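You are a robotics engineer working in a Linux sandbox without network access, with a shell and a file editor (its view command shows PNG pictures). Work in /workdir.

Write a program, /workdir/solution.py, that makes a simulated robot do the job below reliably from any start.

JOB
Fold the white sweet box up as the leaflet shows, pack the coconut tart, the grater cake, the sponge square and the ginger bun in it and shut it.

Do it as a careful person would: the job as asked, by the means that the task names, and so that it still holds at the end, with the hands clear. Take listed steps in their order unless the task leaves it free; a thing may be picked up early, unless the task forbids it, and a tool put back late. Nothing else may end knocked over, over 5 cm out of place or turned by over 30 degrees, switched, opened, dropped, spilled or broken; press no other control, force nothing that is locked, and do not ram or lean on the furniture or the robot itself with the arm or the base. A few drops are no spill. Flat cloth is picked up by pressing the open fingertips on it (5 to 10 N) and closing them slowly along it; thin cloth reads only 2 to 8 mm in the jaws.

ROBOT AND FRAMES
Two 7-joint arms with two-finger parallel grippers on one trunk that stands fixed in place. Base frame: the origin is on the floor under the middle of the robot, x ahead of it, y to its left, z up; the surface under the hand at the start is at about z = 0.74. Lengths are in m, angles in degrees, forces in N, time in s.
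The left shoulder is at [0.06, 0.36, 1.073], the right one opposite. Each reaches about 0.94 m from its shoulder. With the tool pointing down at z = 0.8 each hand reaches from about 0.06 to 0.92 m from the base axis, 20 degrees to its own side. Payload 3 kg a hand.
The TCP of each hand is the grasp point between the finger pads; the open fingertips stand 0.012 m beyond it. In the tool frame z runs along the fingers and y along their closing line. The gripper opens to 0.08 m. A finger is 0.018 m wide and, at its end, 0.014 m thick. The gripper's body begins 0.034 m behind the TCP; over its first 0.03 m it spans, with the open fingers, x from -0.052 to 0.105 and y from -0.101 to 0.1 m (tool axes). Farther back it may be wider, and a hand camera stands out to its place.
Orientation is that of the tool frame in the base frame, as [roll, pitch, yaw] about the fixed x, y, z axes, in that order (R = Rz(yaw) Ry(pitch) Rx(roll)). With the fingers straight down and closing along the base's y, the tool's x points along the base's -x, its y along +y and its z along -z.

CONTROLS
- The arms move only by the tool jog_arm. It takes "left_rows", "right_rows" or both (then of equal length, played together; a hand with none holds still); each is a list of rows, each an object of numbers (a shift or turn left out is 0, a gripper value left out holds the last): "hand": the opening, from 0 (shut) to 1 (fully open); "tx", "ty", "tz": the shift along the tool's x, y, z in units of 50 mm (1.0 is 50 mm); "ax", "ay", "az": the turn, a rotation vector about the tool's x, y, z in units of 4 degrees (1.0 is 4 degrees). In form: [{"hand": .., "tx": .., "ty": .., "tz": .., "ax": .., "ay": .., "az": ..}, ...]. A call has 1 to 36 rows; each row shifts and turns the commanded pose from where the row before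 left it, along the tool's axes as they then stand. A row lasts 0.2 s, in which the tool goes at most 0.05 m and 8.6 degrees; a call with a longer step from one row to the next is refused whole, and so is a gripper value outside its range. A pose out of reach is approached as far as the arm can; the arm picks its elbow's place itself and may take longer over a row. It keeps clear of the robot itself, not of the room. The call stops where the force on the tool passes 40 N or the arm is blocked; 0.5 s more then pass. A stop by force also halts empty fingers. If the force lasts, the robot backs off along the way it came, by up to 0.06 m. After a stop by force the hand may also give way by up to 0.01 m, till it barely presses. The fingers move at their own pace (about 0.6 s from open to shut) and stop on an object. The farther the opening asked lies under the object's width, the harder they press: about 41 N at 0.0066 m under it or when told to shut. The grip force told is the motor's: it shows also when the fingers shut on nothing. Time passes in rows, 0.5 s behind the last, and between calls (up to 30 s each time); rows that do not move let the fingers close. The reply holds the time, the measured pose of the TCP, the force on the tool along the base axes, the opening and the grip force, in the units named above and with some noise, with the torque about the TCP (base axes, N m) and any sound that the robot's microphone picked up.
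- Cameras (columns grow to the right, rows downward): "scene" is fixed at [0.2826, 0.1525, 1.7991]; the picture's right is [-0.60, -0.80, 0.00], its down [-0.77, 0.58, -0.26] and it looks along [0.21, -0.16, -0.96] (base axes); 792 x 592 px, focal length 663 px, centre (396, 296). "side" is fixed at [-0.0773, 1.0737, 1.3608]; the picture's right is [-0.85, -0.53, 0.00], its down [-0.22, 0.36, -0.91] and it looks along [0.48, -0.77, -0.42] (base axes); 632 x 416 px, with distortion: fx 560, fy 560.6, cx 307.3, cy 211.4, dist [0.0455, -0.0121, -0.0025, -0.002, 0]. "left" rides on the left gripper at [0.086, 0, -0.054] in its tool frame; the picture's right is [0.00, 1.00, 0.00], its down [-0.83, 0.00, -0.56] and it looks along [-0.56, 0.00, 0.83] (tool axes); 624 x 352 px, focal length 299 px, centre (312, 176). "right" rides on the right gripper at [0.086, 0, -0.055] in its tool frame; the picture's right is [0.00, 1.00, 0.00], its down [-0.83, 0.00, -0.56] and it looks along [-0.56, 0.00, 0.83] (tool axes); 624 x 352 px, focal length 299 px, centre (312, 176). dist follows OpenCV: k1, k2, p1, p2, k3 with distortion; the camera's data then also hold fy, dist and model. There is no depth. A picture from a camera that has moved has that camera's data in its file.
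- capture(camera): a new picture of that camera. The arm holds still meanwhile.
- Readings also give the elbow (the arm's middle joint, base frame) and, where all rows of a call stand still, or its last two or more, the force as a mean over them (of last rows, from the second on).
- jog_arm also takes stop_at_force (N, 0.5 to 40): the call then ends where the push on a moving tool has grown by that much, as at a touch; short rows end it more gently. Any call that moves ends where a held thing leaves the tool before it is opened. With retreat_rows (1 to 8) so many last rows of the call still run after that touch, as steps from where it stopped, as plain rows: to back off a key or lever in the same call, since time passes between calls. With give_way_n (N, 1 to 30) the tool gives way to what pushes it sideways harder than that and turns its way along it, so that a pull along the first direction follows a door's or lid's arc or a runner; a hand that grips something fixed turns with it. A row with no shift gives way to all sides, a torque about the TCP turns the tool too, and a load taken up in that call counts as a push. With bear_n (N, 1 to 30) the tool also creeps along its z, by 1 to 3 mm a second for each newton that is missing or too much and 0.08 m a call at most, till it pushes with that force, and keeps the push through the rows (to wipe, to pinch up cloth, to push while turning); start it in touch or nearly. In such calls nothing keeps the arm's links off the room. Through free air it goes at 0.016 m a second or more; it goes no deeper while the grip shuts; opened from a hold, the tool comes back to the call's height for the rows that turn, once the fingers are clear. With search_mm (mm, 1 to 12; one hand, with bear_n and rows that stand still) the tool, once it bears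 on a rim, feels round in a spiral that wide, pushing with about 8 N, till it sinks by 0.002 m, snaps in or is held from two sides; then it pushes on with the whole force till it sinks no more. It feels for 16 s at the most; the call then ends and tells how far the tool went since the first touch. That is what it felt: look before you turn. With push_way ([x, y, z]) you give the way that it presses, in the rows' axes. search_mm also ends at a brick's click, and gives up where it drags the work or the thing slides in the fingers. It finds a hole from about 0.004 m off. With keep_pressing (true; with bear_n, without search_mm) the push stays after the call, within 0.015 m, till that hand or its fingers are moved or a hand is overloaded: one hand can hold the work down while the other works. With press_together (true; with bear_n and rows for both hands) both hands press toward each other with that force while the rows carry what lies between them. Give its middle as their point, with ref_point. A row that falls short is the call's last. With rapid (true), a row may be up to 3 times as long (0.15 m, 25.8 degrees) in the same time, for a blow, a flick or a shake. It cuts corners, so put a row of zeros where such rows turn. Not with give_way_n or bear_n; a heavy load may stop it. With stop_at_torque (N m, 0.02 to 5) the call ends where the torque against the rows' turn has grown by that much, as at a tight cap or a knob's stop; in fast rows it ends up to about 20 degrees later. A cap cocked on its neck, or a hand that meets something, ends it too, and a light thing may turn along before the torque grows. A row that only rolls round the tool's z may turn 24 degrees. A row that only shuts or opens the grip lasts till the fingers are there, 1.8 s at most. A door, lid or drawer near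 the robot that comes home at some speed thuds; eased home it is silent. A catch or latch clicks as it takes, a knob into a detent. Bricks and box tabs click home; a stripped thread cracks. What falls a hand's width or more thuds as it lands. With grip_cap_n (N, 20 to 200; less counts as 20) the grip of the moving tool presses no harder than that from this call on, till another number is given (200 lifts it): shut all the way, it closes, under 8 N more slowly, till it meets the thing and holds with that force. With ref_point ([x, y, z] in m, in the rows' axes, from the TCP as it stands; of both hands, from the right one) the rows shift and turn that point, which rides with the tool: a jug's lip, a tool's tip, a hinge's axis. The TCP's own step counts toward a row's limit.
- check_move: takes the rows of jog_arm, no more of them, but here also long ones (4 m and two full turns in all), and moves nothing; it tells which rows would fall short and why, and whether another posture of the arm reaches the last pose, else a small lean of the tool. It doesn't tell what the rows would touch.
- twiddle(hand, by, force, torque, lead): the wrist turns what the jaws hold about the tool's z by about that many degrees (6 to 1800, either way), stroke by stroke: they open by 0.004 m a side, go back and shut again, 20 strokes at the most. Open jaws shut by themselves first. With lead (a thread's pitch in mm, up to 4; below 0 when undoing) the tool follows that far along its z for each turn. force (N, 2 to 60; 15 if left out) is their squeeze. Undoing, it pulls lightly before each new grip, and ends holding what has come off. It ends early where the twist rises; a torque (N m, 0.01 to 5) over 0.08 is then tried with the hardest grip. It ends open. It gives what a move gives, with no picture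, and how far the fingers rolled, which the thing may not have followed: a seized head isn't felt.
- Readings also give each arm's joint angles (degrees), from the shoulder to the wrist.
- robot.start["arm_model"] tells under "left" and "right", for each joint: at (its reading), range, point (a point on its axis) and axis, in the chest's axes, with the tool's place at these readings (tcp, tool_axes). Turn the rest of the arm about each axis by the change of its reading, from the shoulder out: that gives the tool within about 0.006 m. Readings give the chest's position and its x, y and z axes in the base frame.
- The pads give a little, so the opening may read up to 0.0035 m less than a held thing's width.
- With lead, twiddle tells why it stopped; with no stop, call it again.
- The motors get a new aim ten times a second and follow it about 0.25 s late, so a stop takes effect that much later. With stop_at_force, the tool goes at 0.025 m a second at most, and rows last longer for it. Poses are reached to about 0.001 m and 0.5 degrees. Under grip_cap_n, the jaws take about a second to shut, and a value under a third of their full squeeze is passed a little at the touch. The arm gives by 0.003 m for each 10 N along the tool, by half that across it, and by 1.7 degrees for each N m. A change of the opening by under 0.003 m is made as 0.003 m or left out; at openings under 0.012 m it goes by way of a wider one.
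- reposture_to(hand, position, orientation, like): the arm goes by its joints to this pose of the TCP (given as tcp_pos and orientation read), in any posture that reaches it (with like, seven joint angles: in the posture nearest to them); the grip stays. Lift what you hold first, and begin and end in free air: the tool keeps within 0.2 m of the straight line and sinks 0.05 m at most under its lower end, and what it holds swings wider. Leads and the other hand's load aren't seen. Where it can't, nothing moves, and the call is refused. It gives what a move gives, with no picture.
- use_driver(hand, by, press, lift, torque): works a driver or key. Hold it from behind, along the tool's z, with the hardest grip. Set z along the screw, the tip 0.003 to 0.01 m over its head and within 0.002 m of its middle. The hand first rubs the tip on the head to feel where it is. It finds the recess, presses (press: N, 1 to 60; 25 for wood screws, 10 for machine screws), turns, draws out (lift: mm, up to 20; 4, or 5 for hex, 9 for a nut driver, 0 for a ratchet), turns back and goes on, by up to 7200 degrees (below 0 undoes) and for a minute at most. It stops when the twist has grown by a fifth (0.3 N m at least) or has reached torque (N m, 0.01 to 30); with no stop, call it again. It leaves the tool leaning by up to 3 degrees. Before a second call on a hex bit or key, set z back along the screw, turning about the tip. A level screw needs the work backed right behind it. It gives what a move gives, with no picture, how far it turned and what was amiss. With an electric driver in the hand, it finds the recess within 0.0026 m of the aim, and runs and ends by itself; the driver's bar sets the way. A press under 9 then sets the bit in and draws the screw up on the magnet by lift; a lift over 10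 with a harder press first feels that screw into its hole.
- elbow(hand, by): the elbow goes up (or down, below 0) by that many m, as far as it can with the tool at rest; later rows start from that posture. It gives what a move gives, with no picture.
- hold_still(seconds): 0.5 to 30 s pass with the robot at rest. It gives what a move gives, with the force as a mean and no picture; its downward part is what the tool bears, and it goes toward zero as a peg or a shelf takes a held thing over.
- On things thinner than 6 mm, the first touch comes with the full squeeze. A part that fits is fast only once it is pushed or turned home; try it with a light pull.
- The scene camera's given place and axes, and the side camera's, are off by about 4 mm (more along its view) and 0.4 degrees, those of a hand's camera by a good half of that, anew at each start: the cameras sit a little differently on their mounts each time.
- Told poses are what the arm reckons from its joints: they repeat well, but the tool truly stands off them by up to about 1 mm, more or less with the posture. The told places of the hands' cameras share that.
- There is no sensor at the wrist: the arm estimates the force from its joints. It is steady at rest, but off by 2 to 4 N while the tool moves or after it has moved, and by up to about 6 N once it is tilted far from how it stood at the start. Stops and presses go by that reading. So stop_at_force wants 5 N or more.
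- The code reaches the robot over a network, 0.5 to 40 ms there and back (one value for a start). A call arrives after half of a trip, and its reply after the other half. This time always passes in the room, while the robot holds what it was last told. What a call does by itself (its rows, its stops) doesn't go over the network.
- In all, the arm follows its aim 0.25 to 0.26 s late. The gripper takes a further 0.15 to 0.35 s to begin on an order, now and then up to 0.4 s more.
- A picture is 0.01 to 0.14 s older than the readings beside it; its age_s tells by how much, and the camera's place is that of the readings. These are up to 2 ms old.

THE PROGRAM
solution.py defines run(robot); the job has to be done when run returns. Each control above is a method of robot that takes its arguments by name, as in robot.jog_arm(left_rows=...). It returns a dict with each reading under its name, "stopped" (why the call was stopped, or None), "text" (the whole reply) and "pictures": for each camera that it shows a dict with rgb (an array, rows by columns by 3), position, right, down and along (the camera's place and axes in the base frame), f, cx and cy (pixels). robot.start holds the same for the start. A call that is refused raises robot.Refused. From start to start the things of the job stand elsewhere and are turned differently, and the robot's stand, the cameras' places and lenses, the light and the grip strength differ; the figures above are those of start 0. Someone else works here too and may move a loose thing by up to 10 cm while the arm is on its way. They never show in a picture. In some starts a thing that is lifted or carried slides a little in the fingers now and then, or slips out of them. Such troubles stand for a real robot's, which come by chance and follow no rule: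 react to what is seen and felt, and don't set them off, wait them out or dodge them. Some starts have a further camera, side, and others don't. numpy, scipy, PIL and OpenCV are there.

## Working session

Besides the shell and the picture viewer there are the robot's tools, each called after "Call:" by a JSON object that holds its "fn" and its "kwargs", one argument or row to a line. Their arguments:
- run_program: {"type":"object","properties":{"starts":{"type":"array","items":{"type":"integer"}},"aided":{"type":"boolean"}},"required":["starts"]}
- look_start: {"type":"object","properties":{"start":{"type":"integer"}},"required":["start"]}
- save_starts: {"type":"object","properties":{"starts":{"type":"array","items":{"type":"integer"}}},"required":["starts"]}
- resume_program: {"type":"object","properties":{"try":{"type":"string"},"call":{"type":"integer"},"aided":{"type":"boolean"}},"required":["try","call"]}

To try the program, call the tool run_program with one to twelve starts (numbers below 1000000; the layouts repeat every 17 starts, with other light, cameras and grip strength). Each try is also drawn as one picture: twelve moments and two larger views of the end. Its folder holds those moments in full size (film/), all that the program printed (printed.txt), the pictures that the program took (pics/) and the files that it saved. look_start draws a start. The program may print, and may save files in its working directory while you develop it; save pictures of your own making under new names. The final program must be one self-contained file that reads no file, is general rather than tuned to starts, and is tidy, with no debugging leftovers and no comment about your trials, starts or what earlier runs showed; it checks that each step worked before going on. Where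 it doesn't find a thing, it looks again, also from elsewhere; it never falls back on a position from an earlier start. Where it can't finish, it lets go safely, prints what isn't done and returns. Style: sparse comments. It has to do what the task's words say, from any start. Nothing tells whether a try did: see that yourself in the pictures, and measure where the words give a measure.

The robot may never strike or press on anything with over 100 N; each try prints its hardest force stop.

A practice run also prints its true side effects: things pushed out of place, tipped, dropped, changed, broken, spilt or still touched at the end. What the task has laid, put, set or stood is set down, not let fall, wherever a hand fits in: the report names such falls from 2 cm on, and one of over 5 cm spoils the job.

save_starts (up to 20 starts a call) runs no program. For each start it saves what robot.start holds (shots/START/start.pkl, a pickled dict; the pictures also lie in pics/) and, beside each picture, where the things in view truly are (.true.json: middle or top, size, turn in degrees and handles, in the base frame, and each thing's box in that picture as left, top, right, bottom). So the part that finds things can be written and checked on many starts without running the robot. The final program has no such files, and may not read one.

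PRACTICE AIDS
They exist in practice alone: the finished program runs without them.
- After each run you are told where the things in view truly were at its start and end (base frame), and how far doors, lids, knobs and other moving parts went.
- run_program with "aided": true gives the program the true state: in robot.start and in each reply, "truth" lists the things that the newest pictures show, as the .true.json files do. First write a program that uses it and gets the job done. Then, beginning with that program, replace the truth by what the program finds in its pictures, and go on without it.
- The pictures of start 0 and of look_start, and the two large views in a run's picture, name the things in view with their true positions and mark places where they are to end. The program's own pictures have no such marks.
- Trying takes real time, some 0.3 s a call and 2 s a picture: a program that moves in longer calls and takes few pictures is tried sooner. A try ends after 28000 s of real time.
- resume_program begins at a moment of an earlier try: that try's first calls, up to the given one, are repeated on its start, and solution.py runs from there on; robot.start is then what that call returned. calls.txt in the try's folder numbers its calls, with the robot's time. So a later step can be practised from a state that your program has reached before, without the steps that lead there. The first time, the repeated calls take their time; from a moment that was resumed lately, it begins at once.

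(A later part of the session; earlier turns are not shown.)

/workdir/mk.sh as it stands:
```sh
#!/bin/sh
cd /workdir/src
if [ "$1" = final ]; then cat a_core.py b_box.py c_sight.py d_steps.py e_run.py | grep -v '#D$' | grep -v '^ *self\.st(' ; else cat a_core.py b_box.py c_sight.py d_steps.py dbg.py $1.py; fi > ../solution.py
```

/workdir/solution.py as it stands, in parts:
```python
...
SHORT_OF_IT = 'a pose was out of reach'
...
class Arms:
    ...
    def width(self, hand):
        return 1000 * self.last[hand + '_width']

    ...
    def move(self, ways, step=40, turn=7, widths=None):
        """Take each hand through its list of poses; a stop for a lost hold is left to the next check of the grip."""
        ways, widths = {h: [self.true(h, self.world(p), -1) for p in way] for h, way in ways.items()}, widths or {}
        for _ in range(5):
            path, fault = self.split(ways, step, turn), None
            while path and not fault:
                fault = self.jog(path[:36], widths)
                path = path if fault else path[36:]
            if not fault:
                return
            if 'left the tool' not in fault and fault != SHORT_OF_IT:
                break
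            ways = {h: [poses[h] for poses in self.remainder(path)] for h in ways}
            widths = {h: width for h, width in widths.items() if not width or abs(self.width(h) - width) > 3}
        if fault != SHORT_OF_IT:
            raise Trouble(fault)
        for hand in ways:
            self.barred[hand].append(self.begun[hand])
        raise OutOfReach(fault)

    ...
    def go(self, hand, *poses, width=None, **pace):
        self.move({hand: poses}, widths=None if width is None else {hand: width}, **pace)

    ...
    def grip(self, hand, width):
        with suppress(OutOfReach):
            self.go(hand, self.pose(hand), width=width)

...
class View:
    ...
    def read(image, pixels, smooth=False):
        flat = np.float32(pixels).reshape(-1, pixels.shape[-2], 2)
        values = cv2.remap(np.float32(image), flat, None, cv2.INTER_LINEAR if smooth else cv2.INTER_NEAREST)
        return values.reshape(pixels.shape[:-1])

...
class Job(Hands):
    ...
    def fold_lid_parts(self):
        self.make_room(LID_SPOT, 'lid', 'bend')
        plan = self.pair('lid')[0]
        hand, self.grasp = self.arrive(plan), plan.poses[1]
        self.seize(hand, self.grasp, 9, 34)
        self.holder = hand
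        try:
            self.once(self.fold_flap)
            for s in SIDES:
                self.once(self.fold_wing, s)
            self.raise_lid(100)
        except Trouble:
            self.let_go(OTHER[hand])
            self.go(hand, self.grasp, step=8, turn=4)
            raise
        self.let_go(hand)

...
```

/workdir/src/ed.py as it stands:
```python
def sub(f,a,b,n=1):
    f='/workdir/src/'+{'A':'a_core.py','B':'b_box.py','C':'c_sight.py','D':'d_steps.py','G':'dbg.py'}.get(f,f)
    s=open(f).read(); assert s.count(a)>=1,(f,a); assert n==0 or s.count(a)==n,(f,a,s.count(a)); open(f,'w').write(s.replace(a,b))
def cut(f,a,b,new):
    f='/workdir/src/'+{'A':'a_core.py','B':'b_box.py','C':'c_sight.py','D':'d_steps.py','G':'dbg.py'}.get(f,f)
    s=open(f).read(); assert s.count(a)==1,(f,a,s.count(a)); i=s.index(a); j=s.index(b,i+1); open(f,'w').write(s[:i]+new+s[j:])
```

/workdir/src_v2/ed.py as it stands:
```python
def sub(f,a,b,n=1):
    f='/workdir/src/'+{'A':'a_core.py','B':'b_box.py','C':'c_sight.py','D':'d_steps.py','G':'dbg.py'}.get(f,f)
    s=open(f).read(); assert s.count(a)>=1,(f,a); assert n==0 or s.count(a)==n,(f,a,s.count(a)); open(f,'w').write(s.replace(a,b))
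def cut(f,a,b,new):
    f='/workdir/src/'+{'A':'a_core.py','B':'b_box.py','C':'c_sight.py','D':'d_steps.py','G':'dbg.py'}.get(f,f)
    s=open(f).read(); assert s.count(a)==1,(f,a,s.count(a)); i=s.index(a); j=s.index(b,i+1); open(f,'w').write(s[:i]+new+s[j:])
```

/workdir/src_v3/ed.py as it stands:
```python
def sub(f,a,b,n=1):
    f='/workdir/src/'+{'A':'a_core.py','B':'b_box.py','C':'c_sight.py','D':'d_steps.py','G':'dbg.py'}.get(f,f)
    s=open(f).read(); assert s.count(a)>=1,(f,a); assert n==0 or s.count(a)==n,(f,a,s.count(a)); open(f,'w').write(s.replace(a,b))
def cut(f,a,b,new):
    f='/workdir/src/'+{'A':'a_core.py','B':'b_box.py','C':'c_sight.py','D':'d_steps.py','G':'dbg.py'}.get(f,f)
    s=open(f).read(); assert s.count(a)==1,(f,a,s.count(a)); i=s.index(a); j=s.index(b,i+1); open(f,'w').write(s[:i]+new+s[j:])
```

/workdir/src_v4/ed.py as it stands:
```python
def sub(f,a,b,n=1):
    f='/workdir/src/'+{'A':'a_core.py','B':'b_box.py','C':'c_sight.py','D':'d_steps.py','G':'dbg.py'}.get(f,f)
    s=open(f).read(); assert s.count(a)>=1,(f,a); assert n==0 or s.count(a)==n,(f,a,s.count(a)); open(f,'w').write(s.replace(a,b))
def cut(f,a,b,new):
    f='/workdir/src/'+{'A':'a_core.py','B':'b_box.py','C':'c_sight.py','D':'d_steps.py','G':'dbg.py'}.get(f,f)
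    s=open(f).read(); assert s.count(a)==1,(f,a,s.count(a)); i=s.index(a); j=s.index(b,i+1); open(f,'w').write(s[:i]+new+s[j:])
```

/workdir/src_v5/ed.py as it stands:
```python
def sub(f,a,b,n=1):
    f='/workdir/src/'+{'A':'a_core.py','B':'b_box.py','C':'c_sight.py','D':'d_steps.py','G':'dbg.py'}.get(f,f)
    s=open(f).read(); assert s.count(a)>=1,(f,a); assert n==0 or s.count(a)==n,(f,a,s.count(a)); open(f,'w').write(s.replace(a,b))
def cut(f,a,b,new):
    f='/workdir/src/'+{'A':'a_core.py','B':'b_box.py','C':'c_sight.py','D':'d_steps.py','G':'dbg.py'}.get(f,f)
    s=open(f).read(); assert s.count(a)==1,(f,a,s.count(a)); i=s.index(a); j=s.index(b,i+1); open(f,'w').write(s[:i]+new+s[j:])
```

```bash
cd /workdir && grep -n -B14 -A14 "TROUBLE" runs/163_start84/log.txt | cut -c1-230 | head -60; grep -h "left the tool" runs/16[23]_*/log.txt | cut -c1-200 | sed 's/^[0-9]* //' | sort | uniq -c | sort -rn | head
```

```text
146-399 down l[ 90. 236.  40.] e[-0.3  0.8  0.8] w2.4/27 r[  0. -84.  40.] e[ 0.2 -1.   0.5] w9.5/27 LS=90 LF=90 FW=90 LB?=87 WT=82 IW=98 RS=89 RF=90 LW?=1.0 FL=100 LID=-1.1 RW=67 RB?=88 box[-1.9 -0.9  2. ] 1 t0
147-401 bent l[ 56. 235.  37.] e[-0.6  0.6  1.4] w2.2/27 LS=90 LF=90 FW=90 LB?=87 WT=82 IW=99 RS=89 RF=90 LW?=1.0 FL=100 RW=121 RB?=88 box[ 0.1 -0.6  2. ] -0 t0
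148-407 look ls d1 sh0.97 [628. 200.  -9.] err[ 0.9 -1.1  0.2] WT=89(82) IW=90(99) RW=71(69)~1.0 0.7s
149-407 == fold_wing -1 t=571
150-407 plan l 0 room 52
151-410 look lr d1 sh0.92 [627. 200.  -8.] err[ 0.4 -0.6  0.3] WT=89(82) IW=90(99) 0.3s
152-415 half l[-95. 236.  39.] e[-0.5  1.3 -0.1] w29.7/4 LS=89 LF=90 FW=90 LB?=87 WT=82 IW=99 RS=89 RF=90 LW=10 FL=100 LID=-2.0 RW?=69 RB?=88 box[ 3.2 -4.  19. ] -2 t11
153-417 down l[-90. 237.  39.] e[-0.2  2.  -0.5] w2.5/28 r[  1. -85.  39.] e[ 1.3 -1.3  0. ] w9.3/27 LS=89 LF=90 FW=90 LB?=87 WT=82 IW=99 RS=89 RF=90 LW=68 FL=100 LID=-3.8 RW?=69 RB?=88 box[ 0.8 -1.3  2. ] -1 t0
154-419 bent l[-57. 237.  36.] e[-0.4  2.1  0.1] w2.4/27 LS=89 LF=90 FW=90 LB?=87 WT=82 IW=99 RS=89 RF=90 LW=121 FL=100 LID=-0.6 RW?=69 RB?=88 box[-0.4 -0.5  2. ] 0 t0
155-425 look ls d1 sh0.97 [627. 200.  -8.] err[ 0.3 -1.3  0.4] WT=89(82) IW=90(99) LW=72(69)~1.2 0.8s
156-425 plan l 0 room 43
157-429 look lr d0 sh0.95 [627. 200.  -8.] err[ 0.2 -0.8  0.5] WT=89(82) IW=90(99) 0.3s
158-434 jog_arm TEXT [] STOP stopped in row 3 (right hand): the held thing left the tool; the commanded pose is now the measured one
159-436 jog_arm TEXT [] STOP stopped in row 9 (right hand): the force on the tool passed its limit at 40 N (the readings are from after the stop); the commanded pose is now the measured one
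160:439 TROUBLE stopped in row 9 (right hand): the force on the tool passed its limit at 40 N (the readings are from after the stop); the commanded pose is now the measured one
161-439 halt l[ -0. 214. 239.] e[-0.1  0.8 -0.9] w0.0/19 r[  3. -78.  62.] e[ 2.5  5.2 22.8] w0.0/19 LS=90 LF=90 FW=89 LB?=88 WT=95 IW=84 RS=90 RF=90 LW=69 FL=100 LID=2.3 RW?=69 RB?=88 box[  4.  -14.7  41. ] 0 t28
162-447 plan l (-40, 0) room 60
163-450 plan r (50, 0) room 60
164-455 look slr d13 sh0.99 [630. 188.  -8.] err[ 0.6 -0.2  0.1] WT=90(95) IW=90(84) BW=1(0)~1.2 LID=0~1.7 0.8s
165-455 == fold_lid_parts t=646
166-455 make_room lid 0.5s
167-455 plan r (0, 0) room 42
168-458 look rs d1 sh0.96 [630. 188.  -8.] err[ 1.1 -0.1  0.2] WT=90(95) IW=90(84) 0.4s
169-462 seize r[  0. -83.  40.] e[0.2 0.2 0.1] w9.5/27 LS=90 LF=90 FW=90 LB=88 WT=95 IW=86 BW=0.6 RS=90 RF=90 LW?=69 FL?=100 LID?=-0.6 RW?=68 RB=88 box[-1.2  0.9  2. ] -0 t0
170-462 plan l 0 room 43
171-465 look lr d1 sh0.96 [629. 188.  -7.] err[ 0.5 -1.2  0.2] WT=90(95) 0.3s
172-472 raised l[  0.  89. 205.] e[ 0.2 -0.4 -0.2] w0.0/21 r[  1. -84.  40.] e[ 0.6 -0.1  0.5] w9.5/26 LS?=90 LF=90 FW=90 LB?=88 WT=94 IW=86 BW?=0.6 RS=90 RF=90 LW=69 FL=100 LID=8 RW=68 RB?=88 box[-1.5  0.   1. ] 0 t0
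173-477 look slr d1 sh0.97 [629. 188.  -7.] err[ 1.2 -0.7  0. ] WT=90(94) BW=34~4.2 LID=4(-0)~5.4 1.3s
174-480 == bend_lid t=692
     36 jog_arm TEXT [] STOP stopped in row 1 (right hand): the held thing left the tool; the commanded pose is now the measured one
      2 jog_arm TEXT [] STOP stopped in row 3 (right hand): the held thing left the tool; the commanded pose is now the measured one
      2 jog_arm TEXT [] STOP stopped in row 2 (right hand): the held thing left the tool; the commanded pose is now the measured one
      1 jog_arm TEXT [] STOP stopped in row 9 (right hand): the held thing left the tool; the commanded pose is now the measured one
      1 jog_arm TEXT [] STOP stopped in row 13 (right hand): the held thing left the tool; the commanded pose is now the measured one
      1 jog_arm TEXT [] STOP stopped in row 10 (right hand): the held thing left the tool; the commanded pose is now the measured one
      1 jog_arm TEXT [] STOP stopped in row 1 (left hand): the held thing left the tool; the commanded pose is now the measured one
```

```bash
cd /workdir && for f in runs/16[23]_*/log.txt; do grep -B1 -A1 "left the tool" $f | cut -c1-100 | awk -v f=$f '{print substr(f,6,12), $0}' | paste - - - - | grep -v "row 1 (right" | sed 's/jog_arm TEXT \[\] STOP stopped in//' | cut -c1-330; done; grep -h -B1 -A1 "row 1 (right hand): the held" runs/163_*/log.txt | awk '{print $2}' | sort | uniq -c
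```

```text
162_start106 531 keep 49.0 1.4333333333333333	162_start106 533  row 10 (right hand): the held thing left the tool; the commanded	162_start106 537 keep 48.0 1.1333333333333333	162_start106 --
162_start106 628 keep 41.5 4.8999999999999995	162_start106 630  row 13 (right hand): the held thing left the tool; the commanded	162_start106 634 keep 41.099999999999994 2.6666666666666665	162_start106 --
162_start74/ 615 take 55 54.9 0.06666666666666667	162_start74/ 616  row 1 (left hand): the held thing left the tool; the commanded p	162_start74/ 621 take 48.6 48.800000000000004 0.9	
162_start75/ 613  row 2 (right hand): the held thing left the tool; the commanded 	162_start75/ 618 keep 44.900000000000006 3.966666666666667	162_start75/ --	162_start75/ 641 take 55 54.800000000000004 0.06666666666666667
163_start78/ 619 keep 45.199999999999996 2.033333333333333	163_start78/ 621  row 2 (right hand): the held thing left the tool; the commanded 	163_start78/ 622 placed r[ 34. -32.  23.] e[0.4 0.  2.6] w45.2/3 LS=89 LB=88 LF=90 BW=44 FW=90 WT=82 RS=89 IW=98 	163_start78/ --
163_start83/ 627 take 45.5 44.4 2.1			
163_start84/ 429 look lr d0 sh0.95 [627. 200.  -8.] err[ 0.2 -0.8  0.5] WT=89(82) IW=90(99) 0.3s	163_start84/ 434  row 3 (right hand): the held thing left the tool; the commanded 	163_start84/ 436 jog_arm TEXT [] STOP stopped in row 9 (right hand): the force on the tool passed its limit at 40	163_start84/ --
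163_start84/ 622 keep 45.6 4.733333333333333	163_start84/ 624  row 3 (right hand): the held thing left the tool; the commanded 	163_start84/ 625 placed r[ 34. -32.  22.] e[ 0.3 -0.2  1.3] w45.1/4 LS=90 LF=90 FW=89 LB=88 WT=91 IW=88 BW=44 RS=	163_start84/ --
163_start87/ 577 look slr d0 sh0.97 [564. 119.  20.] err[ 0.5  0.4 -0.2]  0.6s	163_start87/ 578  row 9 (right hand): the held thing left the tool; the commanded 	163_start87/ 582 keep 45.5 3.2999999999999994	163_start87/ --
     20 
     22 jog_arm
     16 keep
     27 take
```

```bash
cd /workdir && PYTHONPATH=src python - <<'E'
from ed import *
sub('A','''        """Take each hand through its list of poses; a stop for a lost hold is left to the next check of the grip."""
''','''        """Take each hand through its list of poses; go on after a stop for a lost hold unless the jaws are empty."""
''')
sub('A','''        for _ in range(5):
            path, fault = self.split''','''        holding = [h for h in ways if h not in widths and self.width(h) > 1.2]
        for _ in range(5):
            path, fault = self.split''')
sub('A','''            if 'left the tool' not in fault and fault != SHORT_OF_IT:
''','''            if fault != SHORT_OF_IT and ('left the tool' not in fault or any(self.width(h) < 1.2 for h in holding)):
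''')
sub('D','''            self.go(hand, self.grasp, step=8, turn=4)
            raise
''','''            if self.width(hand) > 5:
                self.go(hand, self.grasp, step=8, turn=4)
            raise
''')
E
./mk.sh t_all; echo TRIES=4 >> solution.py; python -c "import ast;ast.parse(open('solution.py').read())"
```

```text
(no output)
```

Call:
{"fn": "run_program", "kwargs": {
  "starts": [77,78,80,82,84,85,86,88],
  "aided": true
}}

```text
start 77: the program ran to its end; ended at 957 s after 690 calls; force stops 0; side effects: none; picture: runs/164_start77/film.png
truly, at the start (base frame, m): white sweet box middle [0.636, 0.156, 0.741], turned 10.0 degrees; coconut tart middle [0.817, -0.266, 0.762], turned 109.0 degrees; white sweet box inside top [0.636, 0.158, 0.743], turned 10.0 degrees; grater cake middle [0.74, -0.294, 0.762], turned 113.0 degrees; sponge square middle [0.663, -0.321, 0.762], turned 104.0 degrees; ginger bun middle [0.585, -0.348, 0.762], turned 109.0 degrees; white sweet box left side middle [0.532, 0.138, 0.741], turned to 0.0 degrees (shut 90.0, open 0.0); white sweet box left back ear middle [0.512, 0.247, 0.741], turned to 0.0 degrees (shut 90.0, open 0.0); white sweet box back wall middle [0.617, 0.266, 0.741], turned to -0.0 degrees (shut 90.0, open 0.0); white sweet box front wall middle [0.656, 0.047, 0.741], turned to -0.0 degrees (shut 90.0, open 0.0); white sweet box left front ear middle [0.551, 0.027, 0.741], turned to -0.0 degrees (shut 90.0, open 0.0); white sweet box right side middle [0.741, 0.175, 0.741], turned to 0.0 degrees (shut 90.0, open 0.0); white sweet box wall top middle [0.66, 0.019, 0.741], turned to -0.0 degrees (shut 90.0, open 0.0); white sweet box right back ear middle [0.721, 0.284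, 0.741], turned to 0.0 degrees (shut 90.0, open 0.0); white sweet box lid middle [0.598, 0.37, 0.741], turned to 0.0 degrees (shut 90.0, open 0.0); white sweet box left lid wing middle [0.503, 0.357, 0.741], turned to 0.0 degrees (shut 90.0, open 0.0)
truly, at the end (base frame, m): white sweet box middle [0.561, 0.112, 0.741], turned 21.0 degrees; coconut tart middle [0.58, 0.158, 0.753], turned 175.0 degrees; white sweet box inside top [0.56, 0.113, 0.743], turned 21.0 degrees; grater cake middle [0.517, 0.132, 0.753], turned -114.0 degrees; sponge square middle [0.607, 0.092, 0.753], turned -114.0 degrees; ginger bun middle [0.54, 0.065, 0.753], turned 174.0 degrees
truly, parts that move: white sweet box left side turns from 90 (shut) to 0 (open) degrees: 0 at the start, 0 to 150.1 on the way, 89.3 at the end; white sweet box left back ear turns from 90 (shut) to 0 (open) degrees: 0 at the start, -34.8 to 154.4 on the way, 90 at the end; white sweet box back wall turns from 90 (shut) to 0 (open) degrees: -0 at the start, -1.1 to 90.4 on the way, 90.4 at the end; white sweet box front wall turns from 90 (shut) to 0 (open) degrees: -0 at the start, -0.2 to 90.4 on the way, 89.5 at the end; white sweet box left front ear turns from 90 (shut) to 0 (open) degrees: -0 at the start, -34.3 to 116.9 on the way, 89.6 at the end; white sweet box right side turns from 90 (shut) to 0 (open) degrees: 0 at the start, 0 to 148.7 on the way, 89.3 at the end; white sweet box wall top turns from 90 (shut) to 0 (open) degrees: -0 at the start, -0.1 to 97.8 on the way, 83 at the end; white sweet box right back ear turns from 90 (shut) to 0 (open) degrees: 0 at the start, -29.3 to 154.8 on the way, 90 at the end
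Done.

start 78: the program ran to its end; ended at 982 s after 698 calls; force stops 0; side effects: none; picture: runs/164_start78/film.png
truly, at the start (base frame, m): white sweet box middle [0.635, 0.219, 0.741], turned 5.0 degrees; coconut tart middle [0.633, -0.253, 0.762], turned -23.0 degrees; white sweet box inside top [0.635, 0.22, 0.743], turned 5.0 degrees; grater cake middle [0.665, -0.178, 0.762], turned -19.0 degrees; sponge square middle [0.698, -0.103, 0.762], turned -28.0 degrees; ginger bun middle [0.73, -0.027, 0.762], turned -23.0 degrees; white sweet box left side middle [0.529, 0.209, 0.741], turned to 0.0 degrees (shut 90.0, open 0.0); white sweet box left back ear middle [0.52, 0.32, 0.741], turned to 0.0 degrees (shut 90.0, open 0.0); white sweet box left front ear middle [0.539, 0.097, 0.741], turned to -0.0 degrees (shut 90.0, open 0.0); white sweet box back wall middle [0.625, 0.329, 0.741], turned to -0.0 degrees (shut 90.0, open 0.0); white sweet box front wall middle [0.645, 0.108, 0.741], turned to -0.0 degrees (shut 90.0, open 0.0); white sweet box wall top middle [0.647, 0.08, 0.741], turned to -0.0 degrees (shut 90.0, open 0.0); cooling board middle [0.681, -0.14, 0.746], turned -23.0 degrees; white sweet box right side middle [0.741, 0.228, 0.741], turned to 0.0 degrees (shut 90.0, open 0.0); white sweet box inner wall middle [0.649, 0.053, 0.741], turned to 0.0 degrees (shut 90.0, open 0.0); white sweet box right back ear middle [0.731, 0.338, 0.741], turned to 0.0 degrees (shut 90.0, open 0.0)
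truly, at the end (base frame, m): white sweet box middle [0.56, 0.115, 0.741], turned 20.0 degrees; coconut tart middle [0.581, 0.161, 0.753], turned 42.0 degrees; white sweet box inside top [0.56, 0.116, 0.743], turned 20.0 degrees; grater cake middle [0.514, 0.137, 0.753], turned 155.0 degrees; sponge square middle [0.605, 0.095, 0.753], turned 65.0 degrees; ginger bun middle [0.54, 0.07, 0.753], turned 43.0 degrees
truly, parts that move: white sweet box left side turns from 90 (shut) to 0 (open) degrees: 0 at the start, -0.1 to 151.5 on the way, 89.3 at the end; white sweet box left back ear turns from 90 (shut) to 0 (open) degrees: 0 at the start, -40.2 to 155 on the way, 89.9 at the end; white sweet box left front ear turns from 90 (shut) to 0 (open) degrees: -0 at the start, -39.7 to 111 on the way, 89.6 at the end; white sweet box back wall turns from 90 (shut) to 0 (open) degrees: -0 at the start, -0.9 to 90.4 on the way, 90.4 at the end; white sweet box front wall turns from 90 (shut) to 0 (open) degrees: -0 at the start, -0.2 to 90.5 on the way, 89.4 at the end; white sweet box wall top turns from 90 (shut) to 0 (open) degrees: -0 at the start, -0.1 to 101.9 on the way, 85.1 at the end; white sweet box right side turns from 90 (shut) to 0 (open) degrees: 0 at the start, 0 to 147 on the way, 89 at the end; white sweet box inner wall turns from 90 (shut) to 0 (open) degrees: 0 at the start, -4.1 to 103.9 on the way, 94 at the end
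Done.

start 80: the program ran to its end; ended at 944 s after 693 calls; force stops 0; side effects: none; picture: runs/164_start80/film.png
truly, at the start (base frame, m): white sweet box middle [0.57, 0.195, 0.741], turned 19.0 degrees; coconut tart middle [0.632, -0.202, 0.762], turned 55.0 degrees; white sweet box inside top [0.569, 0.197, 0.743], turned 19.0 degrees; grater cake middle [0.565, -0.155, 0.762], turned 59.0 degrees; sponge square middle [0.498, -0.108, 0.762], turned 50.0 degrees; ginger bun middle [0.43, -0.061, 0.762], turned 55.0 degrees; white sweet box right side middle [0.67, 0.23, 0.741], turned to 0.0 degrees (shut 90.0, open 0.0); white sweet box back wall middle [0.533, 0.3, 0.741], turned to -0.0 degrees (shut 90.0, open 0.0); white sweet box right back ear middle [0.633, 0.335, 0.741], turned to 0.0 degrees (shut 90.0, open 0.0); white sweet box front wall middle [0.607, 0.09, 0.741], turned to -0.0 degrees (shut 90.0, open 0.0); white sweet box left side middle [0.47, 0.16, 0.741], turned to 0.0 degrees (shut 90.0, open 0.0); white sweet box right front ear middle [0.707, 0.124, 0.741], turned to -0.0 degrees (shut 90.0, open 0.0); cooling board middle [0.531, -0.131, 0.746], turned 55.0 degrees; white sweet box wall top middle [0.616, 0.064, 0.741], turned to -0.0 degrees (shut 90.0, open 0.0); white sweet box left back ear middle [0.433, 0.264, 0.741], turned to 0.0 degrees (shut 90.0, open 0.0); white sweet box inner wall middle [0.625, 0.038, 0.741], turned to 0.0 degrees (shut 90.0, open 0.0)
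truly, at the end (base frame, m): white sweet box middle [0.535, 0.185, 0.741], turned 18.0 degrees; coconut tart middle [0.557, 0.231, 0.753], turned 74.0 degrees; white sweet box inside top [0.535, 0.186, 0.743], turned 18.0 degrees; grater cake middle [0.491, 0.21, 0.753], turned 153.0 degrees; sponge square middle [0.579, 0.163, 0.753], turned -117.0 degrees; ginger bun middle [0.513, 0.143, 0.753], turned 119.0 degrees
truly, parts that move: white sweet box right side turns from 90 (shut) to 0 (open) degrees: 0 at the start, 0 to 150.7 on the way, 89.3 at the end; white sweet box back wall turns from 90 (shut) to 0 (open) degrees: -0 at the start, -0.8 to 90.5 on the way, 90.5 at the end; white sweet box right back ear turns from 90 (shut) to 0 (open) degrees: 0 at the start, -36.9 to 155.2 on the way, 90 at the end; white sweet box front wall turns from 90 (shut) to 0 (open) degrees: -0 at the start, -1 to 90.4 on the way, 89.4 at the end; white sweet box left side turns from 90 (shut) to 0 (open) degrees: 0 at the start, -0.1 to 149.3 on the way, 89.3 at the end; white sweet box right front ear turns from 90 (shut) to 0 (open) degrees: -0 at the start, -36.5 to 110.9 on the way, 89.6 at the end; white sweet box wall top turns from 90 (shut) to 0 (open) degrees: -0 at the start, -0.1 to 98.1 on the way, 85 at the end; white sweet box left back ear turns from 90 (shut) to 0 (open) degrees: 0 at the start, -31.8 to 155.4 on the way, 90 at the end
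Done.

start 82: the program ran to its end; ended at 960 s after 709 calls; force stops 0; side effects: none; picture: runs/164_start82/film.png
truly, at the start (base frame, m): white sweet box middle [0.564, 0.172, 0.741], turned 41.0 degrees; coconut tart middle [0.489, -0.228, 0.762], turned -61.0 degrees; white sweet box inside top [0.563, 0.173, 0.743], turned 41.0 degrees; grater cake middle [0.561, -0.188, 0.762], turned -57.0 degrees; sponge square middle [0.633, -0.148, 0.762], turned -66.0 degrees; ginger bun middle [0.705, -0.108, 0.762], turned -61.0 degrees; white sweet box right side middle [0.645, 0.241, 0.741], turned to -0.0 degrees (shut 90.0, open 0.0); cooling board middle [0.597, -0.168, 0.746], turned -61.0 degrees; white sweet box right front ear middle [0.718, 0.155, 0.741], turned to -0.0 degrees (shut 90.0, open 0.0); white sweet box front wall middle [0.637, 0.087, 0.741], turned to -0.0 degrees (shut 90.0, open 0.0); white sweet box wall top middle [0.655, 0.066, 0.741], turned to -0.0 degrees (shut 90.0, open 0.0); white sweet box right back ear middle [0.572, 0.325, 0.741], turned to 0.0 degrees (shut 90.0, open 0.0); white sweet box back wall middle [0.491, 0.256, 0.741], turned to -0.0 degrees (shut 90.0, open 0.0); white sweet box inner wall middle [0.673, 0.045, 0.741], turned to 0.0 degrees (shut 90.0, open 0.0); leaflet middle [0.892, 0.222, 0.873], turned -89.0 degrees; white sweet box left side middle [0.484, 0.102, 0.741], turned to 0.0 degrees (shut 90.0, open 0.0)
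truly, at the end (base frame, m): white sweet box middle [0.559, 0.113, 0.741], turned 21.0 degrees; coconut tart middle [0.58, 0.16, 0.753], turned -40.0 degrees; white sweet box inside top [0.559, 0.114, 0.743], turned 21.0 degrees; grater cake middle [0.515, 0.134, 0.753], turned 66.0 degrees; sponge square middle [0.605, 0.093, 0.753], turned 66.0 degrees; ginger bun middle [0.539, 0.068, 0.753], turned 5.0 degrees
truly, parts that move: white sweet box right side turns from 90 (shut) to 0 (open) degrees: -0 at the start, -0 to 147.8 on the way, 88.9 at the end; white sweet box right front ear turns from 90 (shut) to 0 (open) degrees: -0 at the start, -27.1 to 116.1 on the way, 89.6 at the end; white sweet box front wall turns from 90 (shut) to 0 (open) degrees: -0 at the start, -0.2 to 90.3 on the way, 89.5 at the end; white sweet box wall top turns from 90 (shut) to 0 (open) degrees: -0 at the start, -0.1 to 101.8 on the way, 82 at the end; white sweet box right back ear turns from 90 (shut) to 0 (open) degrees: 0 at the start, -27.5 to 155.3 on the way, 90 at the end; white sweet box back wall turns from 90 (shut) to 0 (open) degrees: -0 at the start, -1.4 to 90.5 on the way, 90.5 at the end; white sweet box inner wall turns from 90 (shut) to 0 (open) degrees: 0 at the start, -3.7 to 109.4 on the way, 97.1 at the end; white sweet box left side turns from 90 (shut) to 0 (open) degrees: 0 at the start, 0 to 149.3 on the way, 89.4 at the end
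Done.

start 84: the program ran to its end; ended at 961 s after 693 calls; force stops 0; side effects: none; picture: runs/164_start84/film.png
truly, at the start (base frame, m): white sweet box middle [0.609, 0.234, 0.741], turned -19.0 degrees; coconut tart middle [0.732, -0.286, 0.762], turned -14.0 degrees; white sweet box inside top [0.61, 0.236, 0.743], turned -19.0 degrees; grater cake middle [0.752, -0.207, 0.762], turned -10.0 degrees; sponge square middle [0.772, -0.127, 0.762], turned -19.0 degrees; ginger bun middle [0.792, -0.048, 0.762], turned -14.0 degrees; white sweet box left side middle [0.509, 0.269, 0.741], turned to 0.0 degrees (shut 90.0, open 0.0); white sweet box left front ear middle [0.472, 0.163, 0.741], turned to -0.0 degrees (shut 90.0, open 0.0); white sweet box front wall middle [0.572, 0.129, 0.741], turned to -0.0 degrees (shut 90.0, open 0.0); white sweet box left back ear middle [0.546, 0.373, 0.741], turned to 0.0 degrees (shut 90.0, open 0.0); white sweet box wall top middle [0.563, 0.103, 0.741], turned to -0.0 degrees (shut 90.0, open 0.0); white sweet box inner wall middle [0.554, 0.077, 0.741], turned to 0.0 degrees (shut 90.0, open 0.0); white sweet box back wall middle [0.646, 0.339, 0.741], turned to -0.0 degrees (shut 90.0, open 0.0); white sweet box right side middle [0.709, 0.199, 0.741], turned to 0.0 degrees (shut 90.0, open 0.0); white sweet box right front ear middle [0.672, 0.093, 0.741], turned to -0.0 degrees (shut 90.0, open 0.0); white sweet box left lid wing middle [0.591, 0.474, 0.741], turned to 0.0 degrees (shut 90.0, open 0.0)
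truly, at the end (base frame, m): white sweet box middle [0.593, 0.117, 0.741], turned 8.0 degrees; coconut tart middle [0.622, 0.158, 0.753], turned 40.0 degrees; white sweet box inside top [0.592, 0.118, 0.743], turned 8.0 degrees; grater cake middle [0.553, 0.147, 0.753], turned 143.0 degrees; sponge square middle [0.633, 0.087, 0.753], turned 54.0 degrees; ginger bun middle [0.564, 0.079, 0.753], turned -138.0 degrees
truly, parts that move: white sweet box left side turns from 90 (shut) to 0 (open) degrees: 0 at the start, -0.1 to 149.6 on the way, 89.3 at the end; white sweet box left front ear turns from 90 (shut) to 0 (open) degrees: -0 at the start, -32.3 to 116.7 on the way, 89.6 at the end; white sweet box front wall turns from 90 (shut) to 0 (open) degrees: -0 at the start, -0.1 to 90 on the way, 89.5 at the end; white sweet box left back ear turns from 90 (shut) to 0 (open) degrees: 0 at the start, -32.8 to 154.8 on the way, 90 at the end; white sweet box wall top turns from 90 (shut) to 0 (open) degrees: -0 at the start, -0.1 to 97.6 on the way, 81.1 at the end; white sweet box inner wall turns from 90 (shut) to 0 (open) degrees: 0 at the start, 0 to 110.4 on the way, 98 at the end; white sweet box back wall turns from 90 (shut) to 0 (open) degrees: -0 at the start, -0.9 to 90.3 on the way, 90.3 at the end; white sweet box right side turns from 90 (shut) to 0 (open) degrees: 0 at the start, 0 to 147.8 on the way, 89.3 at the end
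Done.

start 85: the program ran to its end; ended at 961 s after 692 calls; force stops 0; side effects: none; picture: runs/164_start85/film.png
truly, at the start (base frame, m): white sweet box middle [0.533, 0.144, 0.741], turned 5.0 degrees; coconut tart middle [0.629, -0.336, 0.762], turned 9.0 degrees; white sweet box inside top [0.533, 0.145, 0.743], turned 5.0 degrees; grater cake middle [0.616, -0.255, 0.762], turned 13.0 degrees; sponge square middle [0.604, -0.174, 0.762], turned 4.0 degrees; ginger bun middle [0.591, -0.093, 0.762], turned 9.0 degrees; white sweet box left front ear middle [0.437, 0.023, 0.741], turned to -0.0 degrees (shut 90.0, open 0.0); white sweet box front wall middle [0.542, 0.033, 0.741], turned to -0.0 degrees (shut 90.0, open 0.0); white sweet box left side middle [0.428, 0.135, 0.741], turned to -0.0 degrees (shut 90.0, open 0.0); white sweet box wall top middle [0.544, 0.005, 0.741], turned to -0.0 degrees (shut 90.0, open 0.0); white sweet box inner wall middle [0.547, -0.023, 0.741], turned to 0.0 degrees (shut 90.0, open 0.0); white sweet box right front ear middle [0.648, 0.04, 0.741], turned to -0.0 degrees (shut 90.0, open 0.0); white sweet box right side middle [0.639, 0.152, 0.741], turned to 0.0 degrees (shut 90.0, open 0.0); white sweet box left back ear middle [0.419, 0.246, 0.741], turned to 0.0 degrees (shut 90.0, open 0.0); white sweet box back wall middle [0.525, 0.254, 0.741], turned to -0.0 degrees (shut 90.0, open 0.0); white sweet box right back ear middle [0.63, 0.262, 0.741], turned to 0.0 degrees (shut 90.0, open 0.0)
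truly, at the end (base frame, m): white sweet box middle [0.562, 0.117, 0.741], turned 20.0 degrees; coconut tart middle [0.582, 0.163, 0.753], turned 29.0 degrees; white sweet box inside top [0.561, 0.119, 0.743], turned 20.0 degrees; grater cake middle [0.516, 0.14, 0.753], turned 155.0 degrees; sponge square middle [0.605, 0.098, 0.753], turned 155.0 degrees; ginger bun middle [0.541, 0.074, 0.753], turned 74.0 degrees
truly, parts that move: white sweet box left front ear turns from 90 (shut) to 0 (open) degrees: -0 at the start, -34 to 119.7 on the way, 89.6 at the end; white sweet box front wall turns from 90 (shut) to 0 (open) degrees: -0 at the start, -0.2 to 90.5 on the way, 89.5 at the end; white sweet box left side turns from 90 (shut) to 0 (open) degrees: -0 at the start, -0 to 150 on the way, 89.4 at the end; white sweet box wall top turns from 90 (shut) to 0 (open) degrees: -0 at the start, -0.1 to 98.3 on the way, 80.4 at the end; white sweet box inner wall turns from 90 (shut) to 0 (open) degrees: 0 at the start, 0 to 109.6 on the way, 98.7 at the end; white sweet box right front ear turns from 90 (shut) to 0 (open) degrees: -0 at the start, -26.7 to 120.4 on the way, 89.6 at the end; white sweet box right side turns from 90 (shut) to 0 (open) degrees: 0 at the start, 0 to 147.7 on the way, 89.4 at the end; white sweet box left back ear turns from 90 (shut) to 0 (open) degrees: 0 at the start, -34.5 to 154.4 on the way, 90 at the end
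Done.

start 86: the program ran to its end; ended at 1155 s after 771 calls; force stops 0; side effects: none; picture: runs/164_start86/film.png
truly, at the start (base frame, m): white sweet box middle [0.382, 0.224, 0.741], turned -16.0 degrees; coconut tart middle [0.568, -0.017, 0.762], turned -162.0 degrees; white sweet box inside top [0.383, 0.226, 0.743], turned -16.0 degrees; grater cake middle [0.593, -0.095, 0.762], turned -158.0 degrees; sponge square middle [0.619, -0.173, 0.762], turned -167.0 degrees; ginger bun middle [0.644, -0.251, 0.762], turned -162.0 degrees; leaflet middle [0.752, 0.352, 0.873], turned -87.0 degrees; white sweet box right back ear middle [0.514, 0.302, 0.741], turned to 0.0 degrees (shut 90.0, open 0.0); cooling board middle [0.606, -0.134, 0.746], turned -162.0 degrees; white sweet box right lid wing middle [0.534, 0.41, 0.741], turned to 0.0 degrees (shut 90.0, open 0.0); white sweet box right side middle [0.485, 0.195, 0.741], turned to 0.0 degrees (shut 90.0, open 0.0); white sweet box back wall middle [0.412, 0.331, 0.741], turned to -0.0 degrees (shut 90.0, open 0.0); white sweet box lid middle [0.441, 0.433, 0.741], turned to 0.0 degrees (shut 90.0, open 0.0); white sweet box right front ear middle [0.454, 0.087, 0.741], turned to -0.0 degrees (shut 90.0, open 0.0); white sweet box lid flap middle [0.468, 0.531, 0.741], turned to 0.0 degrees (shut 90.0, open 0.0); white sweet box left back ear middle [0.31, 0.359, 0.741], turned to 0.0 degrees (shut 90.0, open 0.0)
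truly, at the end (base frame, m): white sweet box middle [0.496, 0.149, 0.741], turned 20.0 degrees; coconut tart middle [0.517, 0.196, 0.753], turned -97.0 degrees; white sweet box inside top [0.495, 0.15, 0.743], turned 20.0 degrees; grater cake middle [0.449, 0.171, 0.753], turned -25.0 degrees; sponge square middle [0.541, 0.128, 0.753], turned -25.0 degrees; ginger bun middle [0.475, 0.105, 0.753], turned -97.0 degrees
truly, parts that move: white sweet box right back ear turns from 90 (shut) to 0 (open) degrees: 0 at the start, -40.2 to 154.4 on the way, 90 at the end; white sweet box right lid wing turns from 90 (shut) to 0 (open) degrees: 0 at the start, 0 to 120.7 on the way, 87.8 at the end; white sweet box right side turns from 90 (shut) to 0 (open) degrees: 0 at the start, 0 to 151.6 on the way, 88.9 at the end; white sweet box back wall turns from 90 (shut) to 0 (open) degrees: -0 at the start, -1.2 to 90.5 on the way, 90.5 at the end; white sweet box lid turns from 90 (shut) to 0 (open) degrees: 0 at the start, -3.9 to 90.8 on the way, 90.8 at the end; white sweet box right front ear turns from 90 (shut) to 0 (open) degrees: -0 at the start, -39.8 to 110.8 on the way, 89.6 at the end; white sweet box lid flap turns from 90 (shut) to 0 (open) degrees: 0 at the start, -13.3 to 172 on the way, 100.2 at the end; white sweet box left back ear turns from 90 (shut) to 0 (open) degrees: 0 at the start, -32.4 to 154.8 on the way, 90 at the end
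While folding the back wall, the flap and the wings: no posture reaches the work
Done.

start 88: the program ran to its end; ended at 1017 s after 740 calls; force stops 0; side effects: none; picture: runs/164_start88/film.png
truly, at the start (base frame, m): white sweet box middle [0.5, 0.208, 0.741], turned -7.0 degrees; coconut tart middle [0.635, -0.133, 0.762], turned 162.0 degrees; white sweet box inside top [0.501, 0.21, 0.743], turned -7.0 degrees; grater cake middle [0.609, -0.211, 0.762], turned 166.0 degrees; sponge square middle [0.583, -0.288, 0.762], turned 157.0 degrees; ginger bun middle [0.557, -0.366, 0.762], turned 162.0 degrees; cooling board middle [0.596, -0.249, 0.746], turned 162.0 degrees; white sweet box front wall middle [0.486, 0.098, 0.741], turned to -0.0 degrees (shut 90.0, open 0.0); white sweet box left side middle [0.395, 0.221, 0.741], turned to 0.0 degrees (shut 90.0, open 0.0); white sweet box wall top middle [0.483, 0.07, 0.741], turned to -0.0 degrees (shut 90.0, open 0.0); white sweet box right side middle [0.606, 0.195, 0.741], turned to 0.0 degrees (shut 90.0, open 0.0); white sweet box left front ear middle [0.381, 0.11, 0.741], turned to -0.0 degrees (shut 90.0, open 0.0); white sweet box back wall middle [0.514, 0.318, 0.741], turned to -0.0 degrees (shut 90.0, open 0.0); white sweet box inner wall middle [0.48, 0.043, 0.741], turned to 0.0 degrees (shut 90.0, open 0.0); white sweet box right front ear middle [0.592, 0.083, 0.741], turned to -0.0 degrees (shut 90.0, open 0.0); white sweet box left back ear middle [0.409, 0.331, 0.741], turned to 0.0 degrees (shut 90.0, open 0.0)
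truly, at the end (base frame, m): white sweet box middle [0.559, 0.116, 0.741], turned 20.0 degrees; coconut tart middle [0.578, 0.164, 0.753], turned -133.0 degrees; white sweet box inside top [0.558, 0.118, 0.743], turned 20.0 degrees; grater cake middle [0.512, 0.139, 0.753], turned -25.0 degrees; sponge square middle [0.601, 0.097, 0.753], turned -25.0 degrees; ginger bun middle [0.537, 0.073, 0.753], turned -133.0 degrees
truly, parts that move: white sweet box front wall turns from 90 (shut) to 0 (open) degrees: -0 at the start, -0.1 to 90.4 on the way, 89.4 at the end; white sweet box left side turns from 90 (shut) to 0 (open) degrees: 0 at the start, -0.1 to 152.1 on the way, 89.3 at the end; white sweet box wall top turns from 90 (shut) to 0 (open) degrees: -0 at the start, -0.1 to 101.3 on the way, 83.9 at the end; white sweet box right side turns from 90 (shut) to 0 (open) degrees: 0 at the start, 0 to 149.5 on the way, 89 at the end; white sweet box left front ear turns from 90 (shut) to 0 (open) degrees: -0 at the start, -42.2 to 109.9 on the way, 89.6 at the end; white sweet box back wall turns from 90 (shut) to 0 (open) degrees: -0 at the start, -0.7 to 90.3 on the way, 90.3 at the end; white sweet box inner wall turns from 90 (shut) to 0 (open) degrees: 0 at the start, -3.9 to 108.8 on the way, 95.2 at the end; white sweet box right front ear turns from 90 (shut) to 0 (open) degrees: -0 at the start, -31.6 to 110.8 on the way, 89.6 at the end
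Done.
```

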